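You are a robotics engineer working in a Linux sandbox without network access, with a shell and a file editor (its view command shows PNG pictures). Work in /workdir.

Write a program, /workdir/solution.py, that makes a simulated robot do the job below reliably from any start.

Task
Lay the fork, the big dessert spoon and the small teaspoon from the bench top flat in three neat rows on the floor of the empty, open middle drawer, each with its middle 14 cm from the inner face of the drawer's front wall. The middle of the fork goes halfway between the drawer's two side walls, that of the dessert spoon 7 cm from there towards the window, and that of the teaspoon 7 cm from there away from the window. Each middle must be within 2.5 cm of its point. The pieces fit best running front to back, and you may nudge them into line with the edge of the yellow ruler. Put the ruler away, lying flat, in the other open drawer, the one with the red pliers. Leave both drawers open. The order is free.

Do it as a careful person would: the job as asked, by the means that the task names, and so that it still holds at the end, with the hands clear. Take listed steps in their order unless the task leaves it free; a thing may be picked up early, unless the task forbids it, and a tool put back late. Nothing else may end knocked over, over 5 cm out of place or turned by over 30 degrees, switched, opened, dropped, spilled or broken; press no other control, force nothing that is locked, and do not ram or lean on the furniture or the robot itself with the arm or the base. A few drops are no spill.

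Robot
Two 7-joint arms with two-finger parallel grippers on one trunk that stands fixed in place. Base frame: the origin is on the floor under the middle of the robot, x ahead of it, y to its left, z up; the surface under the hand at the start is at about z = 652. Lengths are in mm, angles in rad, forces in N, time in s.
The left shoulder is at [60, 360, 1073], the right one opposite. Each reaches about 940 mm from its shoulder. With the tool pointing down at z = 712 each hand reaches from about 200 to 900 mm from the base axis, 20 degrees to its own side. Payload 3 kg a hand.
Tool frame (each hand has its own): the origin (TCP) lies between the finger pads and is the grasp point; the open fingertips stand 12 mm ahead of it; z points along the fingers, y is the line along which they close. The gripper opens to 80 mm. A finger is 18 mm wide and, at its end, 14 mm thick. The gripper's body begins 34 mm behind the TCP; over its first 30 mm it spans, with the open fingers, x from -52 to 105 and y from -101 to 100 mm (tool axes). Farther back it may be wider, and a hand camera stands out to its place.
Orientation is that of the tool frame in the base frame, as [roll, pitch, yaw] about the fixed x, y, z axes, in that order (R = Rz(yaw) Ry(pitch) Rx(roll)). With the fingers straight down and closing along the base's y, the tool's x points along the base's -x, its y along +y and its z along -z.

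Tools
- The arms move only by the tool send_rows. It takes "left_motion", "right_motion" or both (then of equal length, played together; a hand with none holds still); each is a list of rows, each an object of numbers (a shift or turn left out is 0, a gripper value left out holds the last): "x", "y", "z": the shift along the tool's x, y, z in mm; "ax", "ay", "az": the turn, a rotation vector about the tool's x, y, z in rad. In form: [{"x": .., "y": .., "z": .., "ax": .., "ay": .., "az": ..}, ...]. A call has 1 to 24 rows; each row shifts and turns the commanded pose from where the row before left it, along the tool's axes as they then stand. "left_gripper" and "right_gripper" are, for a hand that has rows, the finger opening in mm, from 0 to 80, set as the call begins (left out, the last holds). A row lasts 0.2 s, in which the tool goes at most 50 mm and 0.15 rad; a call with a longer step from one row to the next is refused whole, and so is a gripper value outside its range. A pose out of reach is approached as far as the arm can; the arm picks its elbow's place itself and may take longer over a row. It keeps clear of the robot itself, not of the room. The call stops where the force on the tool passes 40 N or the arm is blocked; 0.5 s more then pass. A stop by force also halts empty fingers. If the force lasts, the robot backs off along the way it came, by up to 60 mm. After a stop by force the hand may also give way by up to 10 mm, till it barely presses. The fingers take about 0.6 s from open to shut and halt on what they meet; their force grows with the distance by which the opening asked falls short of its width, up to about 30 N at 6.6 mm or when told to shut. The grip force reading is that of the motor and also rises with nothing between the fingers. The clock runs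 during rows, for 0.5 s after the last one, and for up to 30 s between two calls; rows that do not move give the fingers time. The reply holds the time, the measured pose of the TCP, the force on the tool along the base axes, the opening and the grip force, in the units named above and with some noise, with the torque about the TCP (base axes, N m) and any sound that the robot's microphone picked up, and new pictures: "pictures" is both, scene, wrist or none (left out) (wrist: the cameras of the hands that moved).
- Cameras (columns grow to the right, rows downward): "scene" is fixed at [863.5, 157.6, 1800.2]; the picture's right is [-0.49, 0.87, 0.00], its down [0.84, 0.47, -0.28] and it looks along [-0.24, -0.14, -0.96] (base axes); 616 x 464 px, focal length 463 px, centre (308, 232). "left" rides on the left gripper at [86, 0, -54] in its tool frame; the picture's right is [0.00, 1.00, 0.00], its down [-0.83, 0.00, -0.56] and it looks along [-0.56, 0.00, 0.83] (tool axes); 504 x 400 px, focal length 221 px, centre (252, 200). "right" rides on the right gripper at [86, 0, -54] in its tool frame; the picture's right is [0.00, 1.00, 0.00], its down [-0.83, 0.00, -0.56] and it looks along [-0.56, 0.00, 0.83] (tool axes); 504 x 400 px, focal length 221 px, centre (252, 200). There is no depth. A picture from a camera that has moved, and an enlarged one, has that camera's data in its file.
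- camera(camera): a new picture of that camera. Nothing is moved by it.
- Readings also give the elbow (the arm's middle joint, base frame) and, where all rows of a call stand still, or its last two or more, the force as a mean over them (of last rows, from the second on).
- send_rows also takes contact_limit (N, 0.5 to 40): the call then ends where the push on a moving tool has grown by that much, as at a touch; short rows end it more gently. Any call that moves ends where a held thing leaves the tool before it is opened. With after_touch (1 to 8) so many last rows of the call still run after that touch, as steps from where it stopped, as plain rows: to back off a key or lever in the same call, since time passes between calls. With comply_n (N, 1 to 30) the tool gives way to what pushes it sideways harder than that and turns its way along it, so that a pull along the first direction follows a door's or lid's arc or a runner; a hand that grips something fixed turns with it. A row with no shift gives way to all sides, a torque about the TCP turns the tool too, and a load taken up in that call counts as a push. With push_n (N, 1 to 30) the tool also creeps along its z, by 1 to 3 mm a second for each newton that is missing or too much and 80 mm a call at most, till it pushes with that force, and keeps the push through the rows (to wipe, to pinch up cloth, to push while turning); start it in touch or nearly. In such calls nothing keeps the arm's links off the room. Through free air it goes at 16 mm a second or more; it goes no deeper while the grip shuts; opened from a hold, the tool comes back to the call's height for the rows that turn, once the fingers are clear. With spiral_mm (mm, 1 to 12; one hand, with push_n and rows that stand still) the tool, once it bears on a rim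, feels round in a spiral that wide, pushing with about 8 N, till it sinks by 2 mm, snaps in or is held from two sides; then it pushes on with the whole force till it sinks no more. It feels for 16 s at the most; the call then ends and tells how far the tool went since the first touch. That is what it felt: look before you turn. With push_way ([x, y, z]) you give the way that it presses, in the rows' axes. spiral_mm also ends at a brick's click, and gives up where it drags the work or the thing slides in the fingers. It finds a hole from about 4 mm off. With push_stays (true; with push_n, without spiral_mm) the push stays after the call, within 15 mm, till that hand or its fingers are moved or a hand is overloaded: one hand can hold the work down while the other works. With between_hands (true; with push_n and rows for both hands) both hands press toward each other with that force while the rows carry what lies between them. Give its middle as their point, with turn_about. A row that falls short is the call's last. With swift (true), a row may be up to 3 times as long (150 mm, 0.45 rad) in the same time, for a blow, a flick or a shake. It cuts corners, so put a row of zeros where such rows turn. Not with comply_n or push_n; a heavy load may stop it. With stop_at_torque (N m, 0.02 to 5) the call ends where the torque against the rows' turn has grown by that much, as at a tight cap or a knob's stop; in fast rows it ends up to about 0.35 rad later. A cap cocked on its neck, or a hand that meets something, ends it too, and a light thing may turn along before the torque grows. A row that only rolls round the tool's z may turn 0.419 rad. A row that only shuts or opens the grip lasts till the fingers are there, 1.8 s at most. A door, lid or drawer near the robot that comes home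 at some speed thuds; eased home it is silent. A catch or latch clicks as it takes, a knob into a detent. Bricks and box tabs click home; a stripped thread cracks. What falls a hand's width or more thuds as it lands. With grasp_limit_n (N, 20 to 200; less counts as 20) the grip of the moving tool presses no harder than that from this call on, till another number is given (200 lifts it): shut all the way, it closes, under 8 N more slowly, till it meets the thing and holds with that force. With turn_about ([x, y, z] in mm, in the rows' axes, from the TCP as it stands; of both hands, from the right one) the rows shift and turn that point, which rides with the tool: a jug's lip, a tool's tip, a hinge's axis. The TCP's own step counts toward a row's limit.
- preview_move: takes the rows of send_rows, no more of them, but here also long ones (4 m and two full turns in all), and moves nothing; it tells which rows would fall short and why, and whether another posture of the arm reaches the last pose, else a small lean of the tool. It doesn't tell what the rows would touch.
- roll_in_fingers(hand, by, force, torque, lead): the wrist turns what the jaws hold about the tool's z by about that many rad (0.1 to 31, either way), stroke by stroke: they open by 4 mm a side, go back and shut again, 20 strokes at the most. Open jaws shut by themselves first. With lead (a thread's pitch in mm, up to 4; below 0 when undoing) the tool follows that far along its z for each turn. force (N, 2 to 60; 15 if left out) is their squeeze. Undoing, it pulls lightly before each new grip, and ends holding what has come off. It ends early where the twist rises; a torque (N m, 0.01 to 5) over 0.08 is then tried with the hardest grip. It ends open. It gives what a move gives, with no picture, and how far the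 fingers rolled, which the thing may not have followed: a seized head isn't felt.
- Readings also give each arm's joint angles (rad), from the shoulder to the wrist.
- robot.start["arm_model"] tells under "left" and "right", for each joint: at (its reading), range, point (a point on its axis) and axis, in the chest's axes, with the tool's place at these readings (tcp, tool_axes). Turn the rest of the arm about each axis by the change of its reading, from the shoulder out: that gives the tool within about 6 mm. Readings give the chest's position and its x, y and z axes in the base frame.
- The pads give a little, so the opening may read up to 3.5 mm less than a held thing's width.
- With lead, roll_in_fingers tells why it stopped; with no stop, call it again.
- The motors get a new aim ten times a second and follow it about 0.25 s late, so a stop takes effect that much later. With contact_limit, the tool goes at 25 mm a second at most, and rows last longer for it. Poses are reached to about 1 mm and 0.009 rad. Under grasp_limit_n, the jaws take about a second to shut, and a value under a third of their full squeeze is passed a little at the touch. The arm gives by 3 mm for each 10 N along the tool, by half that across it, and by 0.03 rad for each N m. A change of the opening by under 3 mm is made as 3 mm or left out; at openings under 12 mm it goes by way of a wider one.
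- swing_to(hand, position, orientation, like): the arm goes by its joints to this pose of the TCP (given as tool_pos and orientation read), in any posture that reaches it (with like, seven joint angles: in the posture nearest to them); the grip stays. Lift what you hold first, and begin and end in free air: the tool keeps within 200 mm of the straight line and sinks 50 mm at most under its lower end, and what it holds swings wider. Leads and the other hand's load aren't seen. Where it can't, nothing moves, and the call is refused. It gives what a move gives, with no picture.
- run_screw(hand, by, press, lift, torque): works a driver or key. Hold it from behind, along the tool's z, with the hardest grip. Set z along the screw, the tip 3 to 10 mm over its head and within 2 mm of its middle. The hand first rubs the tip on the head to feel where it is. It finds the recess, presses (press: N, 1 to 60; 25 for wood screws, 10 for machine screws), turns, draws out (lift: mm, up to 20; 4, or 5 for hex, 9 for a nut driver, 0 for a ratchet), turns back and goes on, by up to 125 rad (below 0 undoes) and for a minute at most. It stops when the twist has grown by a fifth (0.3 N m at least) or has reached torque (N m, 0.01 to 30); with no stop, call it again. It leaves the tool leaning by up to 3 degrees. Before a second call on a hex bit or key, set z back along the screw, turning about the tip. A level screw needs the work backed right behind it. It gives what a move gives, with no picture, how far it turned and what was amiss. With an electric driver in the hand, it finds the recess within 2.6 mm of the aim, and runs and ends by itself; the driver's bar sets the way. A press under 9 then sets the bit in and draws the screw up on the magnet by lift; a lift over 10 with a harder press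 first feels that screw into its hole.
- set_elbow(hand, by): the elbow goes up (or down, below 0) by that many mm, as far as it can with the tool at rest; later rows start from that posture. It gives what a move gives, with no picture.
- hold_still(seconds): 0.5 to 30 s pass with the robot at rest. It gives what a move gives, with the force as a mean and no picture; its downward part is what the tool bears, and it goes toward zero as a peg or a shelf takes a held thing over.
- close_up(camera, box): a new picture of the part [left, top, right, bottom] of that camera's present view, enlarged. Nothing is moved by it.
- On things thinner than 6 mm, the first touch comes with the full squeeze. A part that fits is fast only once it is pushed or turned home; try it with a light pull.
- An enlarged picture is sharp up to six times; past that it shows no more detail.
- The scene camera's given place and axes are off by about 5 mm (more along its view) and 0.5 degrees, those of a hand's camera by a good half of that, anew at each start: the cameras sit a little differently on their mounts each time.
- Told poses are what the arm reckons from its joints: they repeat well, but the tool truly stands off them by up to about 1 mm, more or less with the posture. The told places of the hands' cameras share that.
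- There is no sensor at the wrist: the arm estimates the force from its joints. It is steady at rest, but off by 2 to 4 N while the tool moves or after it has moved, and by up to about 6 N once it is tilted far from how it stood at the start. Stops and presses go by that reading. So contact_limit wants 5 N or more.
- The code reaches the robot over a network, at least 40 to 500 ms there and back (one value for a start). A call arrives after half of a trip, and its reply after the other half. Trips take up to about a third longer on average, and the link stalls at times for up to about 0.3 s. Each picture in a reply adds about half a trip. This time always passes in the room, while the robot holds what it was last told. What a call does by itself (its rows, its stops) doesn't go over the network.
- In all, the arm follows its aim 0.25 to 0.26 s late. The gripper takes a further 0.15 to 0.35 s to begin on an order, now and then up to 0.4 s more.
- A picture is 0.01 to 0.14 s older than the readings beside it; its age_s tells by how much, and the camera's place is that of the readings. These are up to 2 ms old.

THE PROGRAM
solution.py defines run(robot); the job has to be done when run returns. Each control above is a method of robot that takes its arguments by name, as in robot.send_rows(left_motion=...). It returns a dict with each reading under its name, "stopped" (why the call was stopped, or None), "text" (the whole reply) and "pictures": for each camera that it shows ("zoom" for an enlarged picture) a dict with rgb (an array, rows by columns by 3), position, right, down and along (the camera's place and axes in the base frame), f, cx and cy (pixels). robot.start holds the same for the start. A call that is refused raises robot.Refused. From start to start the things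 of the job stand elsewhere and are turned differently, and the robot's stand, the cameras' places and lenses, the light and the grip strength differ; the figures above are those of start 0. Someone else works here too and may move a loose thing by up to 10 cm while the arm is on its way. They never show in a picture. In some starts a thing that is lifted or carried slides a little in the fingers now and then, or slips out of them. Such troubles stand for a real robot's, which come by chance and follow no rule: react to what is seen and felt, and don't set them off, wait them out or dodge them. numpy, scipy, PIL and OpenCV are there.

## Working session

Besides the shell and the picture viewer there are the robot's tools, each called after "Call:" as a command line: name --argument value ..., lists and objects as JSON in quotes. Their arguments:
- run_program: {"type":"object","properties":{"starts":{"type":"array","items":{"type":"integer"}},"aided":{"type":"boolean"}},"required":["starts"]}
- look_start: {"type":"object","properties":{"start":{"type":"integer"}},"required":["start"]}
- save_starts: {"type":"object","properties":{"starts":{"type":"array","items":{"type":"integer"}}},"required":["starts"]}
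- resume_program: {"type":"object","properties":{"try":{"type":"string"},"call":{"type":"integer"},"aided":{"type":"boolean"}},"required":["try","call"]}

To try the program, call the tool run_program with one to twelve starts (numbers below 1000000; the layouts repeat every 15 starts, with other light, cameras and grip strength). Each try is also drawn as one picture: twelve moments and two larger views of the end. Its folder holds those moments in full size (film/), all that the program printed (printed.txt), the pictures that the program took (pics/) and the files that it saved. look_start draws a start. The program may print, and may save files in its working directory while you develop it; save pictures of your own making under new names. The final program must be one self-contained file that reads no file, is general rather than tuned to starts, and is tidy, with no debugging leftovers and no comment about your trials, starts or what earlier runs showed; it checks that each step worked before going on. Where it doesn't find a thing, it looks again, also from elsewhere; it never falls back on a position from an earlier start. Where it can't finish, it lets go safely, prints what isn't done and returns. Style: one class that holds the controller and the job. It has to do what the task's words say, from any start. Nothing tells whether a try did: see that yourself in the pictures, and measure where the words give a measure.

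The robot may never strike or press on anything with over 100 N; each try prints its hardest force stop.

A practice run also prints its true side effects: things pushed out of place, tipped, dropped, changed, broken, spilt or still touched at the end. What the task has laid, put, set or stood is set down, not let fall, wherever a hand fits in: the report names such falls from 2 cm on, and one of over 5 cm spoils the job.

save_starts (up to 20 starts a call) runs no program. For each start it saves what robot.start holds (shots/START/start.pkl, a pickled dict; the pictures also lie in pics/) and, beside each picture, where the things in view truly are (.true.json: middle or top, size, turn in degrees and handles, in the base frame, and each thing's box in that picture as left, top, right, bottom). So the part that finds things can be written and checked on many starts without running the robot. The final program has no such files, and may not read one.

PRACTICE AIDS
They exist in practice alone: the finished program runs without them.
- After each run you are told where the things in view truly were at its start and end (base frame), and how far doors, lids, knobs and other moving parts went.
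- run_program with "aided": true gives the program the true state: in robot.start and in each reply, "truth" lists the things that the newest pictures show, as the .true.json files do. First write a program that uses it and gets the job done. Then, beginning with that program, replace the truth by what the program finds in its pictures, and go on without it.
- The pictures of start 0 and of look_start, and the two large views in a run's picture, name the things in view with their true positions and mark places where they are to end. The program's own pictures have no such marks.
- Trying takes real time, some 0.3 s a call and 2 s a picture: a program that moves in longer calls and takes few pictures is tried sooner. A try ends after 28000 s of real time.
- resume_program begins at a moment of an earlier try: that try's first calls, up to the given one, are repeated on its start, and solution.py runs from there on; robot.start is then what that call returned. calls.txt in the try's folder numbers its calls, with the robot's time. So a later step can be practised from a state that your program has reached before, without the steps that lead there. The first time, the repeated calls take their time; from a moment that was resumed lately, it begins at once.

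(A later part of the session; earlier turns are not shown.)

```bash
cd /workdir && sed -n 1,420p dev/ctl.py
```

```text
# ---------------------------------------------------------------- the hand

# A hand pose is (x, y, z, yaw, lean) of the TCP; a thing's pose is (x, y, z of its surface, yaw).
TIP = 12.3                                     # the TCP stands this high when the fingertips touch a surface
FINGER_OUT = 47                                # a fully open finger's middle stands this far from the TCP
SHOULDERS = {"left": np.array([60, 360, 1073]), "right": np.array([60, -360, 1073])}
WRIST_BACK, WRIST_SIDE, WRIST_REACH = 207, 88, 690
YAW_CENTRE, YAW_SPAN = {"left": -0.85, "right": 0.85}, 2.55
HAND_BODY = np.vstack([grid((-33, 33), (-101, -65, 65, 101), (-34, -100)), grid((-9, 9), (-14, 14), (-12,)),
                       grid((-52, 33, 57, 81, 105), (-30, 30), (-34, -100)), grid((-50, 50), (-50, 50), (-250,))])
UNDER_FINGERS = grid((-12, 12), (-55, 55), (TIP + 20,))


def tool_axes(yaw, lean):
    """Fingers down, hand turned by yaw (0: camera on the robot's side), fingers leant away from the camera."""
    angles = np.stack(np.broadcast_arrays(yaw, -np.asarray(lean)), -1)
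    return Rotation.from_euler("ZY", angles).as_matrix() * [-1, 1, -1]


def in_reach(hand, poses):
    """Which hand poses the arm reaches with a bent elbow and room in its last joint."""
    fingers = tool_axes(poses[:, 3], poses[:, 4])[..., 2]
    arm = poses[:, :3] - WRIST_BACK * fingers - SHOULDERS[hand]
    along = (arm * fingers).sum(1)
    across = np.linalg.norm(arm - along[:, None] * fingers, axis=1) - WRIST_SIDE
    return (np.hypot(along, across) < WRIST_REACH) & (np.abs(wrap(poses[:, 3] - YAW_CENTRE[hand])) < YAW_SPAN)


def hand_at(hand, place, along, turn, lean, ahead=0.0, aside=0.0):
    """The hand pose whose lowest fingertip edge is on the surface, at a point along a thing. Takes arrays too."""
    x, y, z, yaw = np.moveaxis(np.asarray(place, float), -1, 0)
    heading, ahead = wrap(yaw + turn, YAW_CENTRE[hand]), ahead - 5 * np.sin(lean)
    return np.stack(np.broadcast_arrays(
        x + along * np.cos(yaw) + ahead * np.cos(heading) - aside * np.sin(heading),
        y + along * np.sin(yaw) + ahead * np.sin(heading) + aside * np.cos(heading),
        z + TIP * np.cos(lean) + 9 * np.abs(np.sin(lean)), heading, lean), -1)


def raised(pose, by):
    return pose + np.array([0, 0, by, 0, 0])


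def at_least(pose, height):
    return raised(pose, max(0.0, height - pose[2]))


def spots_along(shape, pitch):
    """Places along a thing, about its middle, at which a finger lies wholly beside it."""
    count = (shape.rim[-1, 0] - 10) // pitch
    return pitch * np.arange(-count, count + 1)


def box_gap(poses, half_length, half_width, points):
    """For level boxes about the poses: the distance to the nearest of the points, below 0 for one inside."""
    if not len(points):
        return np.full(len(poses), np.inf)
    local = np.abs(turned(points - poses[:, None, :3], -poses[:, 3:4]))
    return np.maximum(local[..., 0] - np.reshape(half_length, (-1, 1)),
                      local[..., 1] - np.reshape(half_width, (-1, 1))).min(1)

# ---------------------------------------------------------------- the job


HANDS = {"fork": "left", "dessert spoon": "left", "teaspoon": "left", "ruler": "right"}
# Each thing's place in its hand's drawer: from the front wall, from the middle towards the window (left), and yaw.
PLACES = {"fork": (140, 0, 0), "dessert spoon": (140, 70, 0), "teaspoon": (140, -70, 0), "ruler": (138, 0, np.pi / 2)}
# Where along a thing it is best pinched, and between which limits the pinch is firm enough to carry it high.
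GRIPS = {"fork": (-4, -48, 12), "dessert spoon": (0, -48, 22), "teaspoon": (0, -36, 14), "ruler": (0, -80, 80)}
SURVEY = [(520, 300, 1010, 0, -0.3), (600, 200, 990, 0, -0.6), (450, 220, 1060, 0, -0.2), (580, 360, 1060, 0, -0.5)]
CARRY, SLIDE = 32, 1.5                         # how high the fingertips go over a surface with a thing between them
DEEP = 10                                      # how much further the fingers reach round an overhanging ruler
ON_EDGE = 35                                   # how far the overhanging ruler's middle stays on the bench
CLOSE_ENOUGH, TOLERANCE = 12, 20


class Job:
    """Lays the cutlery in its drawer with the left hand and puts the ruler away with the right one."""

    def __init__(self, robot):
        self.robot = robot
        self.readings = dict(robot.start)
        self.lenses = {}                       # a whole picture of each hand's camera
        self.camera_shift = {}
        self.bench = None                      # origin on its front edge, x to the back
        self.drawers = {}
        self.height_doubt = 8.0
        self.pliers = np.zeros((0, 3))
        self.things = {}                       # the poses of the things whose place is known now
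        self.shapes = {}                       # the model that each thing fitted when it was last seen
        self.last_place = {}
        self.set_down = set()                  # the things that were last let go resting in their drawer
        self.misses = dict.fromkeys(HANDS, 0)
        self.doubted = {}                      # where a thing was expected when a close look missed it
        self.taken_from = None                 # the hand pose in which the thing now held was taken

    # ------------------------------------------------------------ moving

    def frame(self, hand):
        return (np.array(self.readings[f"{hand}_tool_pos"], float),
                Rotation.from_euler("xyz", self.readings[f"{hand}_orientation"]).as_matrix())

    def pose(self, hand):
        tcp, axes = self.frame(hand)
        yaw = wrap(np.arctan2(-axes[0, 1], axes[1, 1]), YAW_CENTRE[hand])
        return np.array([*tcp, yaw, np.arctan2(turned(axes[:, 2], -yaw)[0], -axes[2, 2])])

    def width(self, hand):
        return self.readings[f"{hand}_gripper_width"]

    def send(self, hand, rows, opening=None, **options):
        if opening is not None:
            options[f"{hand}_gripper"] = float(opening)
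        reply = self.robot.send_rows(**{f"{hand}_motion": rows}, **options)
        self.readings.update(reply)
        return reply["stopped"]

    def move(self, hand, *targets, pace=45.0, **options):
        """Go straight from pose to pose, at most `pace` mm a row, easing in and out. Tells if the hand got there."""
        start, (tcp, axes) = self.pose(hand), self.frame(hand)
        rows = []
        for target in np.array(targets, float):
            target[3] = wrap(target[3], YAW_CENTRE[hand])
            way, roll = target - start, Rotation.from_matrix(tool_axes(*start[3:]).T @ axes).as_rotvec()
            turn = np.hypot(*way[3:]) + np.linalg.norm(roll)
            count = int(np.ceil(1.25 * max(np.linalg.norm(way[:3]) / pace, turn / 0.13, 0.1)))
            speed = np.minimum(1.0, 5 * np.minimum(np.arange(count) + 0.5, count - 0.5 - np.arange(count)) / count)
            for share in np.cumsum(speed) / speed.sum():
                stage = start + share * way
                next_axes = tool_axes(*stage[3:]) @ Rotation.from_rotvec((1 - share) * roll).as_matrix()
                step = [*(axes.T @ (stage[:3] - tcp)), *Rotation.from_matrix(axes.T @ next_axes).as_rotvec()]
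                rows.append(dict(zip(("x", "y", "z", "ax", "ay", "az"), map(float, step))))
                tcp, axes = stage[:3], next_axes
            start = target
        if any(self.send(hand, rows[first:first + 24], **options) for first in range(0, len(rows), 24)):
            return False
        miss = self.pose(hand) - start
        return np.linalg.norm(miss[:3]) < 6 and np.hypot(*miss[3:]) < 0.05

    def travel(self, hand, target, **options):
        """Take the hand to a pose: over the top of the furniture if need be, and by feel low down in a drawer."""
        here, target, low = self.pose(hand), np.array(target, float), self.bench[2] - 30
        target[3] = wrap(target[3], YAW_CENTRE[hand])
        path = [at_least(target, min(here[2], low))]
        if self.room(np.linspace(here, path[0], 20), UNDER_FINGERS).min() < 5:
            path = [at_least(here, low + 110), at_least(target, low + 110), at_least(target, low)]
        if not self.move(hand, *path, **options):
            return False
        return path[-1][2] < target[2] + 2 or self.move(hand, target, contact_limit=10)

    def set_jaws(self, hand, opening):
        self.send(hand, [{}] * 3, opening)

    def touch_down(self, hand, target, beyond=9.0):
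        """Sink gently to a pose, or a little beyond, until something is felt. Tells how far over it that was."""
        self.move(hand, raised(target, 9), pace=5, contact_limit=8)
        for _ in range(3):
            before = self.pose(hand)[2]
            self.move(hand, raised(target, -beyond), pace=2, contact_limit=6)
            height = self.pose(hand)[2]
            if height < target[2] + 1.5 or before - height < 1:
                break
        return height - target[2]

    # ------------------------------------------------------------ planning

    def on_bench(self, pose):
        return pose[2] > self.bench[2] - 30

    def bench_pose(self, x, y, yaw=0.0):
        return np.array([*to_base(self.bench, [x, y, 0]), self.bench[3] + yaw])

    def goal(self, name):
        drawer, (x, y, yaw) = self.drawers[HANDS[name]], PLACES[name]
        return np.array([*to_base(drawer, [x, y, 0]), drawer[3] + yaw])

    def handy_place(self, name):
        """A place on the bench from which a thing is easy to take: for the ruler, one where it overhangs."""
        return self.bench_pose(ON_EDGE if name == "ruler" else 110, to_local(self.bench, self.goal(name)[:3])[1])

    def room(self, poses, load=()):
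        """How far the hand and its load (points in the tool frame) stay from the bench and the drawers."""
        shape = np.vstack([HAND_BODY, *load])
        points = poses[:, None, :3] + shape @ np.swapaxes(tool_axes(poses[:, 3], poses[:, 4]), 1, 2)
        inward, _, up = np.moveaxis(to_local(self.bench, points), -1, 0)
        # Only the load may go under the bench: the hand must always be free to rise.
        under = np.where(np.arange(len(shape)) < len(HAND_BODY), -np.inf, -up - BENCH_THICKNESS)
        in_drawers = []
        for drawer in self.drawers.values():
            x, y, z = np.moveaxis(to_local(drawer, points), -1, 0)
            in_drawers.append(np.minimum.reduce([np.maximum(z - WALL_HEIGHT, HALF_INSIDE - np.abs(y)),
                                                 np.maximum(z - PANEL_HEIGHT, x), z]))
        return np.minimum(np.maximum.reduce([-inward, up, under]), np.max(in_drawers, axis=0)).min(1)

    def neighbours(self, name, height):
        """Outline points of the other things that lie on the surface at this height."""
        points = np.vstack([self.pliers] + [to_base(pose, self.shapes[other].points)
                                            for other, pose in self.things.items() if other != name])
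        return points[np.abs(points[:, 2] - height) < 60]

    def plan_grasp(self, name):
        """The best way to pinch a thing where it lies, clear of its neighbours and of the furniture, or None."""
        hand, thing, shape, ruler = HANDS[name], self.things[name], self.shapes[name], name == "ruler"
        (best, first, last), on_bench = GRIPS[name], self.on_bench(thing)
        gaps = np.array([(12, 12), (8, 8), (5, 5), (3, 3), (3, 9), (9, 3), (4, 22), (22, 4), (4, 40), (40, 4)])
        along, flip, skew, lean, which = grid(
            spots_along(shape, 4), (0, np.pi) if shape.slope < 0.3 else (0,),
            (0,) if ruler else (0, -0.25, 0.25, -0.5, 0.5),
            (0,) if shape.slope else (0, -0.17, 0.17, -0.3, 0.3, -0.45), range(len(gaps))).T
        left, right = gaps[which.astype(int)].T
        halves = np.interp(along + [[-6], [0], [6]], *shape.rim[1:-1, :2].T)
        half = halves.max(0)
        opening = 2 * (half + 9 * np.abs(np.sin(skew))) / np.cos(skew) + left + right
        poses = hand_at(hand, thing, along, flip + skew, lean, aside=(left - right) / 2)
        rise = (shape.slope > 0) * np.maximum(0, np.interp(along, *shape.rim[1:-1, ::2].T) - DEEP)
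        facing, room = poses[:, 3] - self.bench[3], self.room(poses)
        inward = (to_local(self.bench, poses[:, :3])[:, 0] + 9 * np.abs(np.cos(facing))
                  + (opening / 2 + 14) * np.abs(np.sin(facing)))
        firm = (along >= first) & (along <= last)
        deep = (ruler and on_bench) & firm & (inward < -7) & (lean == 0) & (np.cos(facing) > 0)
        good = ((opening <= 80) & (np.ptp(halves, axis=0) < 2.5) & (room > 5) & (firm | (shape.slope == 0))
                & ((not on_bench) | deep | (inward > 10)) & in_reach(hand, poses) & in_reach(hand, raised(poses, 80)))
        cost = (np.abs(along - best) / (25 if ruler else 12) + 8 * np.abs(skew) + 12 * np.abs(lean)
                + 8 / np.minimum(left, right) + np.abs(left - right) / 12 + np.maximum(0, 14 - room) / 2
                + 1.0 * (np.cos(facing) < -0.05))
        # The ruler lies at the crowded end of the bench, so its hand keeps to the front.
        cost += np.maximum(0, inward - 120) / 12 - 30 * deep if ruler else 1.5 * (flip > 0)
        gap = np.zeros(len(cost))
        gap[good] = box_gap(poses[good], 9 + 15 * np.abs(lean[good]), opening[good] / 2 + 14,
                            self.neighbours(name, thing[2]))
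        if gap.max() <= 1.5:
            return None
        k = np.where(gap > 1.5, cost + 12 / np.maximum(gap, 1.5), np.inf).argmin()
        return SimpleNamespace(
            place=thing.copy(), grip=(along[k], flip[k], lean[k]), pose=poses[k], opening=opening[k], width=2 * half[k],
            rise=-DEEP if deep[k] else rise[k], firm=deep[k] if ruler else firm[k],
            lift=SLIDE if ruler and on_bench and not deep[k] else CARRY + rise[k])

    def plan_set_down(self, name, grasp, goal):
        """The place nearest to the goal at which there is room for the held thing and the hand, or None."""
        hand, steps = HANDS[name], np.array([0, -3, 3, -6, 6, -10, 10, -15, 15, -22, 22, -32, 32, -45, 45, -65, 65])
        table = grid(steps[steps >= 0] if self.on_bench(goal) else steps, steps, (0,),
                     (0, np.pi, grasp.place[3] - goal[3]))
        places = np.column_stack([to_base(goal, table[:, :3]), goal[3] + table[:, 3]])
        poses, start = hand_at(hand, places, *grasp.grip), hand_at(hand, grasp.place, *grasp.grip)
        load = (to_base(grasp.place, self.shapes[name].points[::3]) - raised(start, grasp.rise)[:3]) @ tool_axes(*start[3:])
        ways = raised(np.linspace(start, poses, 8), max(CARRY, grasp.lift))
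        room = self.room(ways.reshape(-1, 5), load).reshape(8, -1)
        others, (length, half) = self.neighbours(name, goal[2]), RIMS[name][:, :2].max(0)
        good = ((room[-1] > 10) & (self.room(poses) > 8) & in_reach(hand, poses)
                & (box_gap(places, length, half, others) > 4) & (box_gap(poses, 9, grasp.width / 2 + 21, others) > 2)
                & (self.on_bench(grasp.place) | (room.min(0) > np.minimum(room[0], 7) - 1)))
        cost = (np.hypot(table[:, 0], table[:, 1]) + 100 * np.abs(np.sin(table[:, 3]))
                + (np.abs(poses[:, 3] - start[3]) if name == "ruler" else 1 - np.cos(table[:, 3])))
        return places[np.where(good, cost, np.inf).argmin()] if good.any() else None

    def plan_drag(self, name):
        """How the closed fingertips, or one of the open ones, can drag a thing towards open ground, or None."""
        hand, thing, shape = HANDS[name], self.things[name], self.shapes[name]
        others, (length, half) = self.neighbours(name, thing[2]), shape.rim[:, :2].max(0)
        wish = ((self.handy_place(name) if self.on_bench(thing) else self.goal(name)) - thing)[:2].clip(-90, 90)
        along, turn, lean, aside = grid(spots_along(shape, 8), np.arange(24) * np.pi / 12,
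                                        (0, -0.15, 0.15, -0.3, 0.3, -0.45, -0.6, -0.75), (0, -FINGER_OUT, FINGER_OUT)).T
        poses = hand_at(hand, thing, along, turn, lean, 9 * np.sign(lean) * np.cos(lean) - 7 * np.sin(lean), aside)
        # What slopes is pressed near its low end, with an idle finger further down the slope.
        room, best = self.room(poses), -0.7 * length * (shape.slope > 0)
        good = np.flatnonzero((room > 6) & in_reach(hand, poses) & in_reach(hand, raised(poses, 80))
                              & (shape.slope * (along + 0.4 * length) <= 0) & (shape.slope * aside * np.sin(turn) >= 0))
        good = good[box_gap(poses[good], 12, 14 + 40 * (aside[good] != 0), others) > 2]
        cost = (np.abs(along - best) / 25 + 6 * np.abs(lean) + np.maximum(0, 14 - room) / 2 + 1.0 * (aside != 0)
                + np.abs(wrap(poses[:, 3] - self.bench[3])) / 2)
        plans = []
        for way in np.pad(grid(*[(1, 0.7, 0.4, 0)] * 2) * wish, ((0, 0), (0, 3))):
            fits = good[(self.room(poses[good] + way) > 6) & in_reach(hand, poses[good] + way)]
            if len(fits) and np.linalg.norm(way) > 8:
                k, crowded = fits[cost[fits].argmin()], box_gap((thing + way[:4])[None], length, half, others)[0] < 0
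                plans.append(SimpleNamespace(
                    start=raised(poses[k], np.interp(along[k], *shape.rim[1:-1, ::2].T)), way=way,
                    opening=80.0 * (aside[k] != 0), cost=cost[k] + np.linalg.norm(wish - way[:2]) / 8 + 5 * crowded))
        return min(plans, key=lambda plan: plan.cost, default=None)

    # ------------------------------------------------------------ looking

    def picture(self, hand, region=None):
        """A picture from the hand's camera, enlarged to the given points if there are any, and the hand's state."""
        tcp, axes = self.frame(hand)
        if region is None:
            self.lenses[hand] = self.robot.camera(camera=hand)["pictures"][hand]
            return self.lenses[hand], tcp, axes, self.width(hand)
        lens = self.lenses[hand]
        whole = np.array(lens["rgb"].shape[1::-1])
        seen = ((region - tcp) @ axes - CAMERA_PLACE) @ CAMERA_AXES.T
        pixels = ([lens["cx"], lens["cy"]] + lens["f"] * seen[:, :2] / np.maximum(seen[:, 2:], 1)).clip(0, whole)
        size = whole * np.clip((np.ptp(pixels, axis=0) / whole).max(), 0.4, 1)
        corner = ((pixels.min(0) + pixels.max(0) - size) / 2).clip(0, whole - size)
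        box = [int(round(value)) for value in (*corner, *(corner + size))]
        return self.robot.close_up(camera=hand, box=box)["pictures"]["zoom"], tcp, axes, self.width(hand)

    def survey(self):
        """Find the bench's edge and both drawers, from more stations if the first ones leave a doubt."""
        shots = {hand: [] for hand in SHOULDERS}
        for stations in (SURVEY[:2], SURVEY[2:]):
            for station in stations:
                for hand, side in (("right", -1), ("left", 1)):
                    self.move(hand, np.multiply(station, [1, side, 1, 1, 1]), opening=80)
                    shots[hand].append(self.picture(hand))
            if self.fit_room(shots):
                return True
        return False

    def fit_room(self, shots):
        views = {}
        for hand, taken in shots.items():
            shift, score = camera_offset([make_view(*shot, np.zeros(3)) for shot in taken])
            self.camera_shift[hand] = shift * (score > 0.4)
            views[hand] = [make_view(*shot, self.camera_shift[hand]) for shot in taken]
        starts = grid(np.arange(480, 800, 4), [0], [BENCH_HEIGHT], np.arange(-0.3, 0.31, 0.01))
        self.bench, score = fit_furniture(views["left"] + views["right"], BENCH_MODEL, starts, (3, 0, 4, 0.005))
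        scores = [score]
        for hand, side in (("right", -1), ("left", 1)):
            starts = grid(np.arange(-400, -150, 5), side * np.arange(0, 461, 5), [-FLOOR_UNDER_BENCH])
            starts = np.column_stack([to_base(self.bench, starts), np.full(len(starts), self.bench[3])])
            self.drawers[hand], score = fit_furniture(views[hand], DRAWER_MODEL, starts, (3, 3, 0, 0))
            scores.append(score)
        return min(scores) > 0.42 and any([self.find_pliers(view) for view in views["right"]])

    def find_pliers(self, view):
        """Note where the pliers lie, by their red handles and the jaws that may stand out at either end."""
        drawer = self.drawers["right"]
        pixels = np.argwhere(view.red & (floor_mask(view, self.bench, drawer) > 0))[:, ::-1]
        if len(pixels) < 100:
            return False
        handles = on_plane(view, pixels[::len(pixels) // 50], drawer[2] + 10)
        lengthwise = np.linalg.svd(handles - handles.mean(0))[2][0]
        self.pliers = np.vstack([handles + reach * lengthwise for reach in (-65, 0, 65)])
        return True

    def surface(self, view, hand, on_bench):
        """Where in a view the hand's things may show, on the bench or in its drawer, and that surface's height."""
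        if on_bench:
            return bench_mask(view, self.bench), self.bench[2]
        drawer = self.drawers[hand]
        return floor_mask(view, self.bench, drawer) if hand == "left" else front_mask(view, self.bench), drawer[2]

    def look(self, hand, on_bench, station):
        """Look down on the bench or into the hand's drawer, and bring the hand's things there up to date."""
        nearer = np.linspace(station, [*(SHOULDERS[hand][:2] + [450, 0]), *station[2:]], 40)
        self.travel(hand, nearer[in_reach(hand, nearer).argmax()], opening=80)
        floor = to_base(self.drawers[hand], grid((-10, 400), (-210, 210), (0,)))
        view = make_view(*self.picture(hand, None if on_bench or hand == "right" else floor), self.camera_shift[hand])
        mask, height = self.surface(view, hand, on_bench)
        if hand == "right" and not on_bench:
            self.find_pliers(view)

        def allowed(poses):
            inward = to_local(self.bench, poses[:, :3])[:, 0]
            return (inward > -10) & (inward < 300) if on_bench else inward < 100

        names, options = [name for name in HANDS if HANDS[name] == hand], []
        for name in names:
            known, found = self.things.get(name), []
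            elsewhere = known is not None and self.on_bench(known) != on_bench
            for model in MODELS[name][:1 if on_bench else None]:
                for score, sight, pose in sightings(view, mask, model, height, allowed):
                    likely = not on_bench or (known is not None and coincide(known, pose, 15))
                    enough = 0.8 if elsewhere else 0.45 if likely and not model.slope else 0.56
                    if sight > (0.7 if on_bench else 0.55) and score > enough:
                        found.append((score - enough, pose, model))
            options.append([(0.0, None, None)] + sorted(found, key=lambda option: -option[0])[:5])
            if known is not None and not elsewhere:
                _, sight = match_poses([layer(view, self.shapes[name].cue, 0, mask)], self.shapes[name], known[None])
                if sight[0] > 0.7:
                    del self.things[name]
        for name, (_, pose, model) in zip(names, best_assignment(options)):
            if pose is not None:
                self.things[name] = self.last_place[name] = pose
                self.shapes[name] = model

    def stations(self, name):
        """From where to look for a thing, as (on the bench?, hand pose), the likeliest first."""
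        drawer, last = self.drawers[HANDS[name]], self.last_place.get(name, self.handy_place(name))
        y = to_local(self.bench, last[:3])[1]
        over_bench = [(True, [*to_base(self.bench, [x, y + aside, z]), self.bench[3], lean]) for x, aside, z, lean in
                      [(80, 0, 240, -0.1), (130, 0, 290, -0.2), (100, 170, 240, -0.1), (100, -170, 240, -0.1)]]
        over_drawer = [(False, [*to_base(drawer, spot), drawer[3], lean]) for *spot, lean in
                       [(190, 0, 270, -0.45), (110, 0, 230, -0.2), (150, 70, 250, -0.25), (150, -70, 250, -0.25)]]
        near, far = (over_bench, over_drawer) if self.on_bench(last) else (over_drawer, over_bench)
        first = near.pop(self.misses[name] // 2 % len(near))
        return [first, far[0]] + near + far[1:]

    def find(self, name):
        """Make sure that a thing's place is known, looking from one station after another."""
        for on_bench, station in self.stations(name):
            if name not in self.things:
                self.look(HANDS[name], on_bench, station)
        return name in self.things

    def still_there(self, name):
        """From just over a thing: check that it lies where it was seen, and mend its pose if it shows well."""
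        hand, expected = HANDS[name], self.things[name]
        view = make_view(*self.picture(hand), self.camera_shift[hand])
        mask, _ = self.surface(view, hand, self.on_bench(expected))
        pose, score, gain = track(view, mask, self.shapes[name], expected)
        if score > 0.42:
            self.things[name] = pose
        # Glare, shade or a neighbour can spoil the close view, so less will do in a drawer or after a vain miss.
        again = name in self.doubted and coincide(self.doubted.pop(name), expected, 15)
        if score > 0.15 if again or not self.on_bench(expected) else score > 0.42 and gain < 0.03:
            return True
        self.doubted[name] = expected
        return False

    # ------------------------------------------------------------ picking and laying

    def approach(self, name, grasp):
        """Bring the fingers just over a thing, opened for it. Gives the grasp as mended there, or None."""
        hand, over = HANDS[name], raised(grasp.pose, max(CARRY, grasp.lift))
        if self.on_bench(grasp.place):
            arrived = self.move(hand, raised(over, 40), over, opening=80)
        else:
```

```bash
cd /workdir && sed -n 420,600p dev/ctl.py; echo ------; cat dev/aid2.py; echo ------; cat dev/res.py dev/mkres.py dev/lg.sh dev/tf.py dev/ds.py; ls runs | tail -30
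```

```text
        else:
            arrived = self.travel(hand, over, opening=80)
        grasp = self.plan_grasp(name) if arrived and self.still_there(name) else None
        if grasp is None:
            return None
        arrived = self.travel(hand, raised(grasp.pose, max(CARRY, grasp.lift)), pace=10, opening=grasp.opening)
        return grasp if arrived else None

    def holds(self, hand, grasp):
        return self.width(hand) > max(1.5, grasp.width - 5.5)

    def pick(self, name, grasp):
        """Pinch a thing from just over it and lift it a little. Tells whether it came along."""
        hand = HANDS[name]
        over = self.touch_down(hand, raised(grasp.pose, grasp.rise), beyond=0 if grasp.rise else 9)
        if over > self.height_doubt:
            return False
        self.set_jaws(hand, 0)
        self.set_down.discard(name)
        if not self.holds(hand, grasp) or self.width(hand) > grasp.width + 5:
            self.set_jaws(hand, grasp.opening)
            return False
        self.taken_from = self.pose(hand)
        if not grasp.rise and self.height_doubt > abs(over):
            for pose in (self.bench, grasp.place, *self.drawers.values(), *self.things.values()):
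                pose[2] += over
            self.height_doubt = 3.0
        return self.move(hand, raised(self.taken_from, grasp.lift - grasp.rise), pace=15) and self.holds(hand, grasp)

    def carry(self, name, grasp, place):
        """Take the held thing to just over a place, low, and turned while it is still over the bench."""
        hand, (x, y, _) = HANDS[name], to_local(self.bench, place[:3])
        if not self.on_bench(grasp.place):
            moves = [[place]]
        elif self.on_bench(place):
            y = to_local(self.bench, grasp.place[:3])[1]
            moves = [[self.bench_pose(x, y, grasp.place[3] - self.bench[3]), place]]
        else:
            yaw = place[3] - self.bench[3]
            moves = [[self.bench_pose(60, y, yaw)], [self.bench_pose(x, y, yaw), place]]
        for stops in moves:
            arrived = self.move(hand, *raised(hand_at(hand, stops, *grasp.grip), grasp.lift))
            if not (arrived and self.holds(hand, grasp)):
                return False
        return True

    def lay(self, name, grasp):
        """Lay the held thing in its drawer if this grasp is good for that, else on the bench for a better one."""
        hand = HANDS[name]
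        from_bench = self.on_bench(grasp.place)
        place = self.plan_set_down(name, grasp, self.goal(name)) if grasp.firm or not from_bench else None
        if place is None and from_bench:
            place = self.plan_set_down(name, grasp, self.handy_place(name))
        if place is None:
            return False
        arrived = self.carry(name, grasp, place)
        if to_local(self.bench, self.pose(hand)[:3])[0] < -60 or arrived:
            self.last_place[name] = place
        if not arrived:
            return False
        target = hand_at(hand, place, *grasp.grip)
        if grasp.lift > SLIDE and self.touch_down(hand, target) > 15:
            return False
        if not self.holds(hand, grasp):
            return False
        if not self.on_bench(place):
            self.set_down.add(name)
        self.let_go(hand)
        return True

    def let_go(self, hand):
        """Take the fingertips' weight off the surface and open them just enough."""
        self.move(hand, raised(self.pose(hand), 1))
        self.set_jaws(hand, self.width(hand) + 14)
        self.taken_from = None

    def put_back(self, hand):
        """Set down what the hand still holds where it came from or, failing that, on whatever is below."""
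        origin, self.taken_from = self.taken_from, None
        if origin is None or self.width(hand) < 1.5:
            return
        if not self.travel(hand, raised(origin, CARRY + DEEP)):
            origin = raised(self.pose(hand), self.drawers[hand][2] - self.pose(hand)[2])
        self.touch_down(hand, origin, 2)
        self.let_go(hand)

    def drag(self, name):
        """Press lightly on a thing that can't be pinched where it lies, and draw it along."""
        hand, plan = HANDS[name], self.plan_drag(name)
        if plan is None or not self.travel(hand, raised(plan.start, CARRY), opening=plan.opening):
            return False
        over = self.touch_down(hand, plan.start)
        if over > 20:
            return False
        down = tool_axes(*plan.start[3:]).T @ [0, 0, -1]
        self.set_down.discard(name)
        return self.move(hand, raised(plan.start + plan.way, over), pace=8, push_n=5, push_way=down.tolist())

    def handle(self, name):
        """Bring a thing one step nearer to its place. It has to be looked for anew afterwards."""
        hand, grasp = HANDS[name], self.plan_grasp(name)
        try:
            if grasp is None:
                worked = self.drag(name)
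            else:
                grasp = self.approach(name, grasp)
                worked = grasp is not None and self.pick(name, grasp) and self.lay(name, grasp)
        except self.robot.Refused:
            worked = False
        self.misses[name] += not worked
        del self.things[name]
        self.put_back(hand)
        self.move(hand, raised(self.pose(hand), 60))

    def is_done(self, name, within):
        if name not in self.things or name not in self.set_down or self.on_bench(self.things[name]):
            return False
        miss = self.things[name] - self.goal(name)
        return name == "ruler" or (np.hypot(*miss[:2]) < within and abs(np.sin(miss[3])) < within / 120)

    def put_away(self, names):
        """Handle these things, those astray in the drawer first, until each is seen to lie in its place."""
        def turn(name):
            known = name in self.things
            return (tries[name] // 4, known, known and self.plan_grasp(name) is None,
                    known and self.on_bench(self.things[name]))

        tries = dict.fromkeys(names, 0)
        while waiting := [name for name in names if tries[name] < 12 and not self.is_done(name, CLOSE_ENOUGH)]:
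            name = min(waiting, key=turn)
            if name in self.things:
                tries[name] += 1
                self.handle(name)
            if not self.find(name):
                tries[name] += 6

    def park(self, hand):
        drawer = self.drawers[hand]
        self.travel(hand, [*to_base(drawer, [130, 80 if hand == "left" else -40, 350]), drawer[3], 0], opening=80)

    def run(self):
        try:
            if not self.survey():
                print("Nothing is done: the two open drawers, one of them with the pliers, were not found.")
                return
            self.park("right")
            self.put_away(CUTLERY)
            self.park("left")
            self.put_away(["ruler"])
            self.park("right")
        except self.robot.Refused as refusal:
            print("Stopped, as the robot refused a call:", refusal)
        for name in HANDS:
            if not self.is_done(name, TOLERANCE):
                print(f"Not done: the {name}", "is not set down in its place." if name in self.things else "was not found.")


def run(robot):
    Job(robot).run()
------

import pickle, traceback, time
np.set_printoptions(precision=2, suppress=True, linewidth=220)
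class Tap:
    def __init__(s, r): s.r=r; s.start=r.start; s.Refused=r.Refused; s.T={}; s.seen=[]; s.upd(r.start)
    def upd(s,rep):
        if rep.get('truth'):
            s.seen=[t['name'] for t in rep['truth']]
            for t in rep['truth']: s.T[t['name']]=t
        return rep
    def __getattr__(s,k): return lambda **kw: s.upd(getattr(s.r,k)(**kw))
def fmt(x):
    if isinstance(x,SimpleNamespace): return {k:fmt(v) for k,v in vars(x).items()}
    if isinstance(x,(float,np.floating,np.ndarray)): return np.round(np.asarray(x,float),2).tolist()
    if isinstance(x,np.bool_): return bool(x)
    if isinstance(x,(tuple,list)): return [fmt(v) for v in x]
    if isinstance(x,dict): return {k:fmt(v) for k,v in x.items()}
    return x
class Dev(Job):
    def __init__(s,r):
        super().__init__(Tap(r)); s.data=[]; s.label='survey'; s.log=open('log.txt','w')
        G=globals()
        for fn in ('track','camera_offset','fit_furniture'):
            def w(*a,_f=G[fn],_n=fn):
                o=_f(*a); s.note('   ',_n,o); return o
            G[fn]=w
        def ba(options,_f=G['best_assignment']):
            s.note('    options',[[o[0] for o in opt[1:3]] for opt in options]); return _f(options)
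        G['best_assignment']=ba
        for m in ('approach','pick','plan_set_down','plan_drag','carry','lay','drag','touch_down','still_there','fit_room'):
            def w(*a,_f=getattr(s,m),_m=m,**k):
                o=_f(*a,**k); s.note(" ",_m,o,*( [s.width(HANDS[a[0]])] if _m in('pick','carry') else [])); return o
            setattr(s,m,w)
    def note(s,*a): print(f"{s.readings['t']:.0f}",*[fmt(x) for x in a],file=s.log,flush=True)
    def send(s,hand,rows,opening=None,**o):
        st=super().send(hand,rows,opening,**o)
        if st and 'changed by' not in st: s.note('  STOP',st[:100],s.pose(hand))
        return st
    def move(s,hand,*t,**o):
        ok=super().move(hand,*t,**o)
        if not ok and 'contact_limit' not in o: s.note('  MISS',s.pose(hand),np.array(t[-1]),'')
        return ok
    def picture(s,hand,region=None):
        out=super().picture(hand,region); p=dict(out[0]); p['png']=cv2.imencode('.png',p.pop('rgb'))[1]
        s.data.append(dict(label=s.label,cam=hand,pic=p,truth=dict(s.robot.T),seen=list(s.robot.seen),pose={hand:out[1:]},shift=s.camera_shift.get(hand),bench=None if s.bench is None else s.bench.copy(),drawers={k:v.copy() for k,v in s.drawers.items()},t=s.readings['t'],things={k:v.copy() for k,v in s.things.items()}))
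        return out
    def err(s,n):
        t=s.robot.T.get(n)
        if n not in s.things: return f'{n}: unknown'+(f" true {t['centre']}" if t and n in s.robot.seen else '')
        p=s.things[n]
        if t is None or n not in s.robot.seen: return f'{n}: {p.round(2)}'
        tp=np.array([*t['centre'],np.radians(t['yaw'])]); e=to_local(tp,p[:3]); dy=np.degrees(wrap(2*(p[3]-tp[3]))/2 if n=='ruler' else wrap(p[3]-tp[3]))
        return f"{n}: {p.round(2)} {s.shapes[n].slope or ''} err {e[0]:.0f} {e[1]:.0f} {dy:.0f}d t{t['tilt']}"+(' BAD' if np.hypot(*e[:2])>9 or abs(dy)>5 or abs(e[2]-s.shapes[n].points[:,2].mean())>20 else '')
    def look(s,hand,on_bench,station):
        s.label='look'; super().look(hand,on_bench,station); s.note('  look',len(s.data)-1,'bench' if on_bench else 'drawer',*[s.err(n)+' |' for n in HANDS if HANDS[n]==hand])
    def still_there(s,n):
        s.label='look'; o=super().still_there(n); s.note('  low',len(s.data)-1,s.err(n)); return o
    def handle(s,n): s.note('=====',n); super().handle(n)
    def put_back(s,h):
        if s.taken_from is not None: s.note('  PUT_BACK',s.width(h))
        super().put_back(h)
def run(robot):
    j=Dev(robot)
    try: j.run()
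    except Exception: j.note(traceback.format_exc()); print(traceback.format_exc()[-600:])
    pickle.dump(j.data,open('data.pkl','wb'))
------

# resume harness: state from an earlier run's data.pkl
RES=__RES__
def run(robot):
    j=Dev(robot)
    try:
        j.readings.update(j.robot.hold_still(seconds=0.5))
        j.bench=np.array(RES['bench']); j.drawers={k:np.array(v) for k,v in RES['drawers'].items()}
        j.camera_shift={k:np.array(v) for k,v in RES['shift'].items()}; j.height_doubt=3.0
        for h in ('left','right'): j.lenses[h]=j.robot.camera(camera=h)['pictures'][h]
        for n in RES['set_down']: j.set_down.add(n); j.things[n]=j.last_place[n]=j.goal(n)
        j.shapes={n:MODELS[n][0] for n in HANDS}
        exec(RES['code'],globals(),{'j':j})
        for n in HANDS:
            if n in j.last_place and n not in RES['set_down'] and not j.is_done(n,TOLERANCE): print('not done',n)
    except Exception: j.note(traceback.format_exc()); print(traceback.format_exc()[-600:])
    pickle.dump(j.data,open('data.pkl','wb'))
import sys,pickle
run,set_down,code=sys.argv[1],sys.argv[2],sys.argv[3]
D=pickle.load(open(f'/workdir/runs/{run}/data.pkl','rb')); d=D[-1]
sh={x['cam']:x['shift'].tolist() for x in D if x['shift'] is not None}
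R=dict(bench=d['bench'].tolist(),drawers={k:v.tolist() for k,v in d['drawers'].items()},shift=sh,set_down=[x for x in set_down.split(',') if x],code=code)
src=''.join(open('/workdir/dev/'+f).read() for f in('vis.py','ctl.py','aid2.py'))+open('/workdir/dev/res.py').read().replace('__RES__',repr(R))
open('/workdir/solution.py','w').write(src)
#!/bin/sh
# compact log: lg.sh run [name-filter]
grep -v -e options -e "  track" -e still_there /workdir/runs/$1/log.txt | sed -e 's/stopped in row//; s/the commanded pose is now the measured//' -e "s/'//g" -e 's/  */ /g' | python3 -c "
import sys,re
n='$2'
for l in sys.stdin:
    l=l.rstrip()
    if ' look ' in l and n:
        h,r=re.match(r'(.*? look \d+ \w+) (.*)',l).groups(); l=h+' '+'|'.join(p for p in r.split('|') if n in p or 'BAD' in p or 'unknown true' in p)
    print(l[:230])"
import sys,glob,os
exec(open('vis.py').read())
from ds import *
def marks(view,logs,pose):
    pts=to_base(pose,grid(np.arange(-130,131,0.5),np.arange(-13,13.1,1.0),[3])).reshape(-1,27,3)
    g=sample(logs,project(view,pts))
    prof=np.median(g.reshape(-1,1,27)[:520].reshape(13,40,27).mean(1)-g[:520].reshape(13,-1).mean(1)[:,None],axis=0)
    return prof
rows=[];ims=[]
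for run in sorted(os.path.basename(os.path.dirname(p)) for p in glob.glob('../runs/0[12]*/data.pkl')):
    if run<'013': continue
    D=load(run)
    for k,d in enumerate(D):
        t=d['truth'].get('ruler')
        if d['cam']!='right' or d['shift'] is None or not t or 'ruler' not in d['seen'] or t['tilt'] not in(0,180): continue
        tcp=d['pose']['right'][0]
        if t['centre'][2]>700 or tcp[2]<850: continue
        v=make_view(d['pic'],*d['pose']['right'],d['shift'])
        pose=np.array([*t['centre'][:2],652,np.radians(t['yaw'])])
        pose=refine([layer(v,'yellow',1.8)],MODELS['ruler'][0],pose[None],(4,1.5,0,0.02),(2,1,1))
        pose=refine([layer(v,'yellow',0)],MODELS['ruler'][0],pose,(4,1.5,0,0.02),(1,.5,.5,.25,.25))[0]
        logs=np.log(d['pic']['rgb'].astype(np.float32)+12)[...,:2].mean(2)
        p=marks(v,logs,pose)
        print(run,k,t['tilt'],round(v.f),'ptp %.3f'%np.ptp(p),'ptp11 %.3f'%np.ptp(p[2:-2]),(p[::2]*100).round().astype(int))
import pickle, cv2, numpy as np, glob
def load(run):
    D=pickle.load(open(f'/workdir/runs/{run}/data.pkl','rb'))
    for d in D: d['pic']['rgb']=cv2.imdecode(d['pic'].pop('png'),1); d['run']=run
    return D
def sheet(ims,out,cols=3,labels=None,scale=1):
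    ims=[cv2.resize(np.ascontiguousarray(i),None,fx=scale,fy=scale,interpolation=cv2.INTER_AREA if scale<1 else cv2.INTER_CUBIC) if scale!=1 else np.ascontiguousarray(i).copy() for i in ims]
    ims=[cv2.cvtColor(i,cv2.COLOR_GRAY2RGB) if i.ndim==2 else i for i in ims]
    h=max(i.shape[0] for i in ims);w=max(i.shape[1] for i in ims)
    M=np.zeros((h*((len(ims)+cols-1)//cols),w*min(cols,len(ims)),3),np.uint8)
    for k,i in enumerate(ims):
        if labels: cv2.putText(i,str(labels[k]),(3,12),0,0.42,(0,255,0),1)
        M[h*(k//cols):h*(k//cols)+i.shape[0],w*(k%cols):w*(k%cols)+i.shape[1]]=i
    cv2.imwrite(out,M[...,::-1])
def shots(i):
    import json
    s=pickle.load(open(f'/workdir/shots/{i}/start.pkl','rb')); T={}
    for c in('scene','left','right'):
        for t in json.load(open(f'/workdir/shots/{i}/pics/000_{c}.true.json'))['things']: T[t['name']]=t
    return [dict(label='start',cam=c,pic=s['pictures'][c],truth=T,run=f's{i}',pose={h:(np.array(s[h+'_tool_pos']),None,80) for h in('left','right')}) for c in('left','right','scene')]
010_start13
011_start13
012_start13
013_start11
013_start17
014_start15
014_start16
014_start18
014_start19
014_start20
014_start21
014_start22
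014_start23
015_start20
016_start20
017_start21
018_start21
019_start21
020_start24
020_start25
020_start26
020_start27
020_start28
020_start29
020_start30
020_start31
020_start32
020_start33
020_start34
020_start35
```

```bash
cd /workdir && ls runs/020_start33 runs/020_start33/film; tail -15 runs/020_start33/calls.txt; dev/lg.sh 020_start33 ruler | tail -60; tail -5 runs/019_start21/calls.txt
```

```text
runs/020_start33:
calls.txt
data.pkl
film
film.png
log.txt
pics
printed.txt
solution.py

runs/020_start33/film:
00_0s.png
01_18s.png
02_38s.png
03_55s.png
04_74s.png
05_90s.png
06_109s.png
07_130s.png
08_153s.png
09_184s.png
10_221s.png
11_248s.png
119 221.1 s camera
120 222.9 s send_rows
121 224.9 s send_rows
122 227.2 s send_rows
123 229.0 s send_rows
124 230.4 s send_rows
125 231.8 s send_rows
126 233.8 s send_rows
127 236.1 s send_rows
128 237.1 s send_rows
129 238.7 s send_rows
130 239.8 s send_rows
131 243.8 s send_rows
132 244.1 s camera
133 248.1 s send_rows
90 look 10 drawer 
90 ===== teaspoon
94 low 11 teaspoon: [739.34 53.95 800.1 -0.34] err 3 -1 1d t0
96 approach {place: [739.34, 53.95, 800.1, -0.34], grip: [0.0, 0.0, 0.0], pose: [739.34, 53.95, 812.4, -0.34, 0.0], opening: 28.92, width: 4.92, rise: 0.0, firm: True, lift: 32.0}
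101 touch_down 0.0
104 pick True 4.9
104 plan_set_down [524.89, 78.89, 652.1, 0.0]
109 carry True 4.8
113 touch_down 0.2
116 lay True
119 look 12 drawer 
125 look 13 bench ruler: [ 771.47 -384.37 800.1 -1.2 ] err -2 -2 -1d t0 
125 ===== ruler
130 low 14 ruler: [ 773.1 -383.73 800.1 -1.19] err -2 -0 -0d t0
132 approach {place: [773.1, -383.73, 800.1, -1.19], grip: [0.0, 0.0, 0.0], pose: [773.1, -383.73, 812.4, -1.19, 0.0], opening: 58.0, width: 34.0, rise: 0.0, firm: False, lift: 1.5}
136 touch_down -0.5
139 pick True 32.8
139 plan_set_down [684.39, -316.0, 799.6, 0.0]
142 STOP 10 (right hand): the held thing left the tool; [684.1, -349.5, 815.0, -0.59, 0.0]
142 MISS [684.1, -349.5, 815.0, -0.59, 0.0] [684.39, -316.0, 813.4, 0.0, 0.0]
142 carry False 0.0
142 lay False
142 PUT_BACK 0.0
145 look 15 bench ruler: [ 685.55 -355.47 799.6 -0.73] err -2 0 -0d t0 
145 ===== ruler
149 low 16 ruler: [ 685.89 -355.1 799.6 -0.74] err -2 1 -0d t0
151 approach {place: [685.89, -355.1, 799.6, -0.74], grip: [0.0, 0.0, 0.0], pose: [685.89, -355.1, 811.9, -0.74, 0.0], opening: 58.0, width: 34.0, rise: 0.0, firm: False, lift: 1.5}
156 touch_down 0.2
158 pick True 32.8
158 plan_set_down [684.39, -316.0, 799.8, 0.0]
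161 carry True 32.8
164 lay True
167 look 17 bench ruler: [ 682.99 -316.54 799.8 -3.15] err -2 -1 -0d t0 
167 ===== ruler
170 low 18 ruler: [ 682.99 -316.29 799.8 -3.15] err -2 -0 -0d t0
172 approach {place: [682.99, -316.29, 799.8, -3.15], grip: [52.0, 3.14, 0.0], pose: [630.99, -315.9, 812.1, -0.01, 0.0], opening: 58.0, width: 34.0, rise: -10, firm: True, lift: 32.0}
177 touch_down 0.4
180 pick True 33.0
180 plan_set_down [519.03, -316.0, 651.8, 4.71]
186 STOP 6 (right hand): the held thing left the tool; [534.5, -367.8, 845.0, 1.57, -0.0]
186 MISS [534.5, -367.8, 845.0, 1.57, -0.0] [519.03, -368.0, 696.1, 1.57, 0.0]
186 carry False 0.0
186 lay False
186 PUT_BACK 0.0
191 look 19 drawer ruler: [ 598.79 -302.97 651.8 1.25] err 2 2 -0d t180 
191 ===== ruler
191 plan_drag {start: [581.22, -356.14, 667.1, -0.06, 0.0], way: [-79.76, -13.03, 0.0, 0.0, 0.0], opening: 0.0, cost: 2.27}
204 touch_down -0.1
208 drag True
211 look 20 drawer ruler: [ 519.37 -316.48 651.8 1.26] err -0 3 0d t180 
211 ===== ruler
221 low 21 ruler: [ 520.8 -316.93 651.8 1.26] err -0 1 0d t180
223 approach {place: [520.8, -316.93, 651.8, 1.26], grip: [-20.0, 0.0, 0.0], pose: [514.72, -335.98, 664.1, 1.26, 0.0], opening: 58.0, width: 34.0, rise: 0.0, firm: False, lift: 32.0}
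227 touch_down 0.3
230 pick True 32.8
230 plan_set_down [519.03, -316.0, 652.1, 1.57]
232 carry True 32.8
236 touch_down 1.3
239 lay True
244 look 22 drawer ruler: [ 517.56 -315.88 652.1 -1.59] err 0 2 -1d t180 
136 239.2 s send_rows
137 240.2 s send_rows
138 244.8 s send_rows
139 244.9 s camera
140 249.5 s send_rows
```

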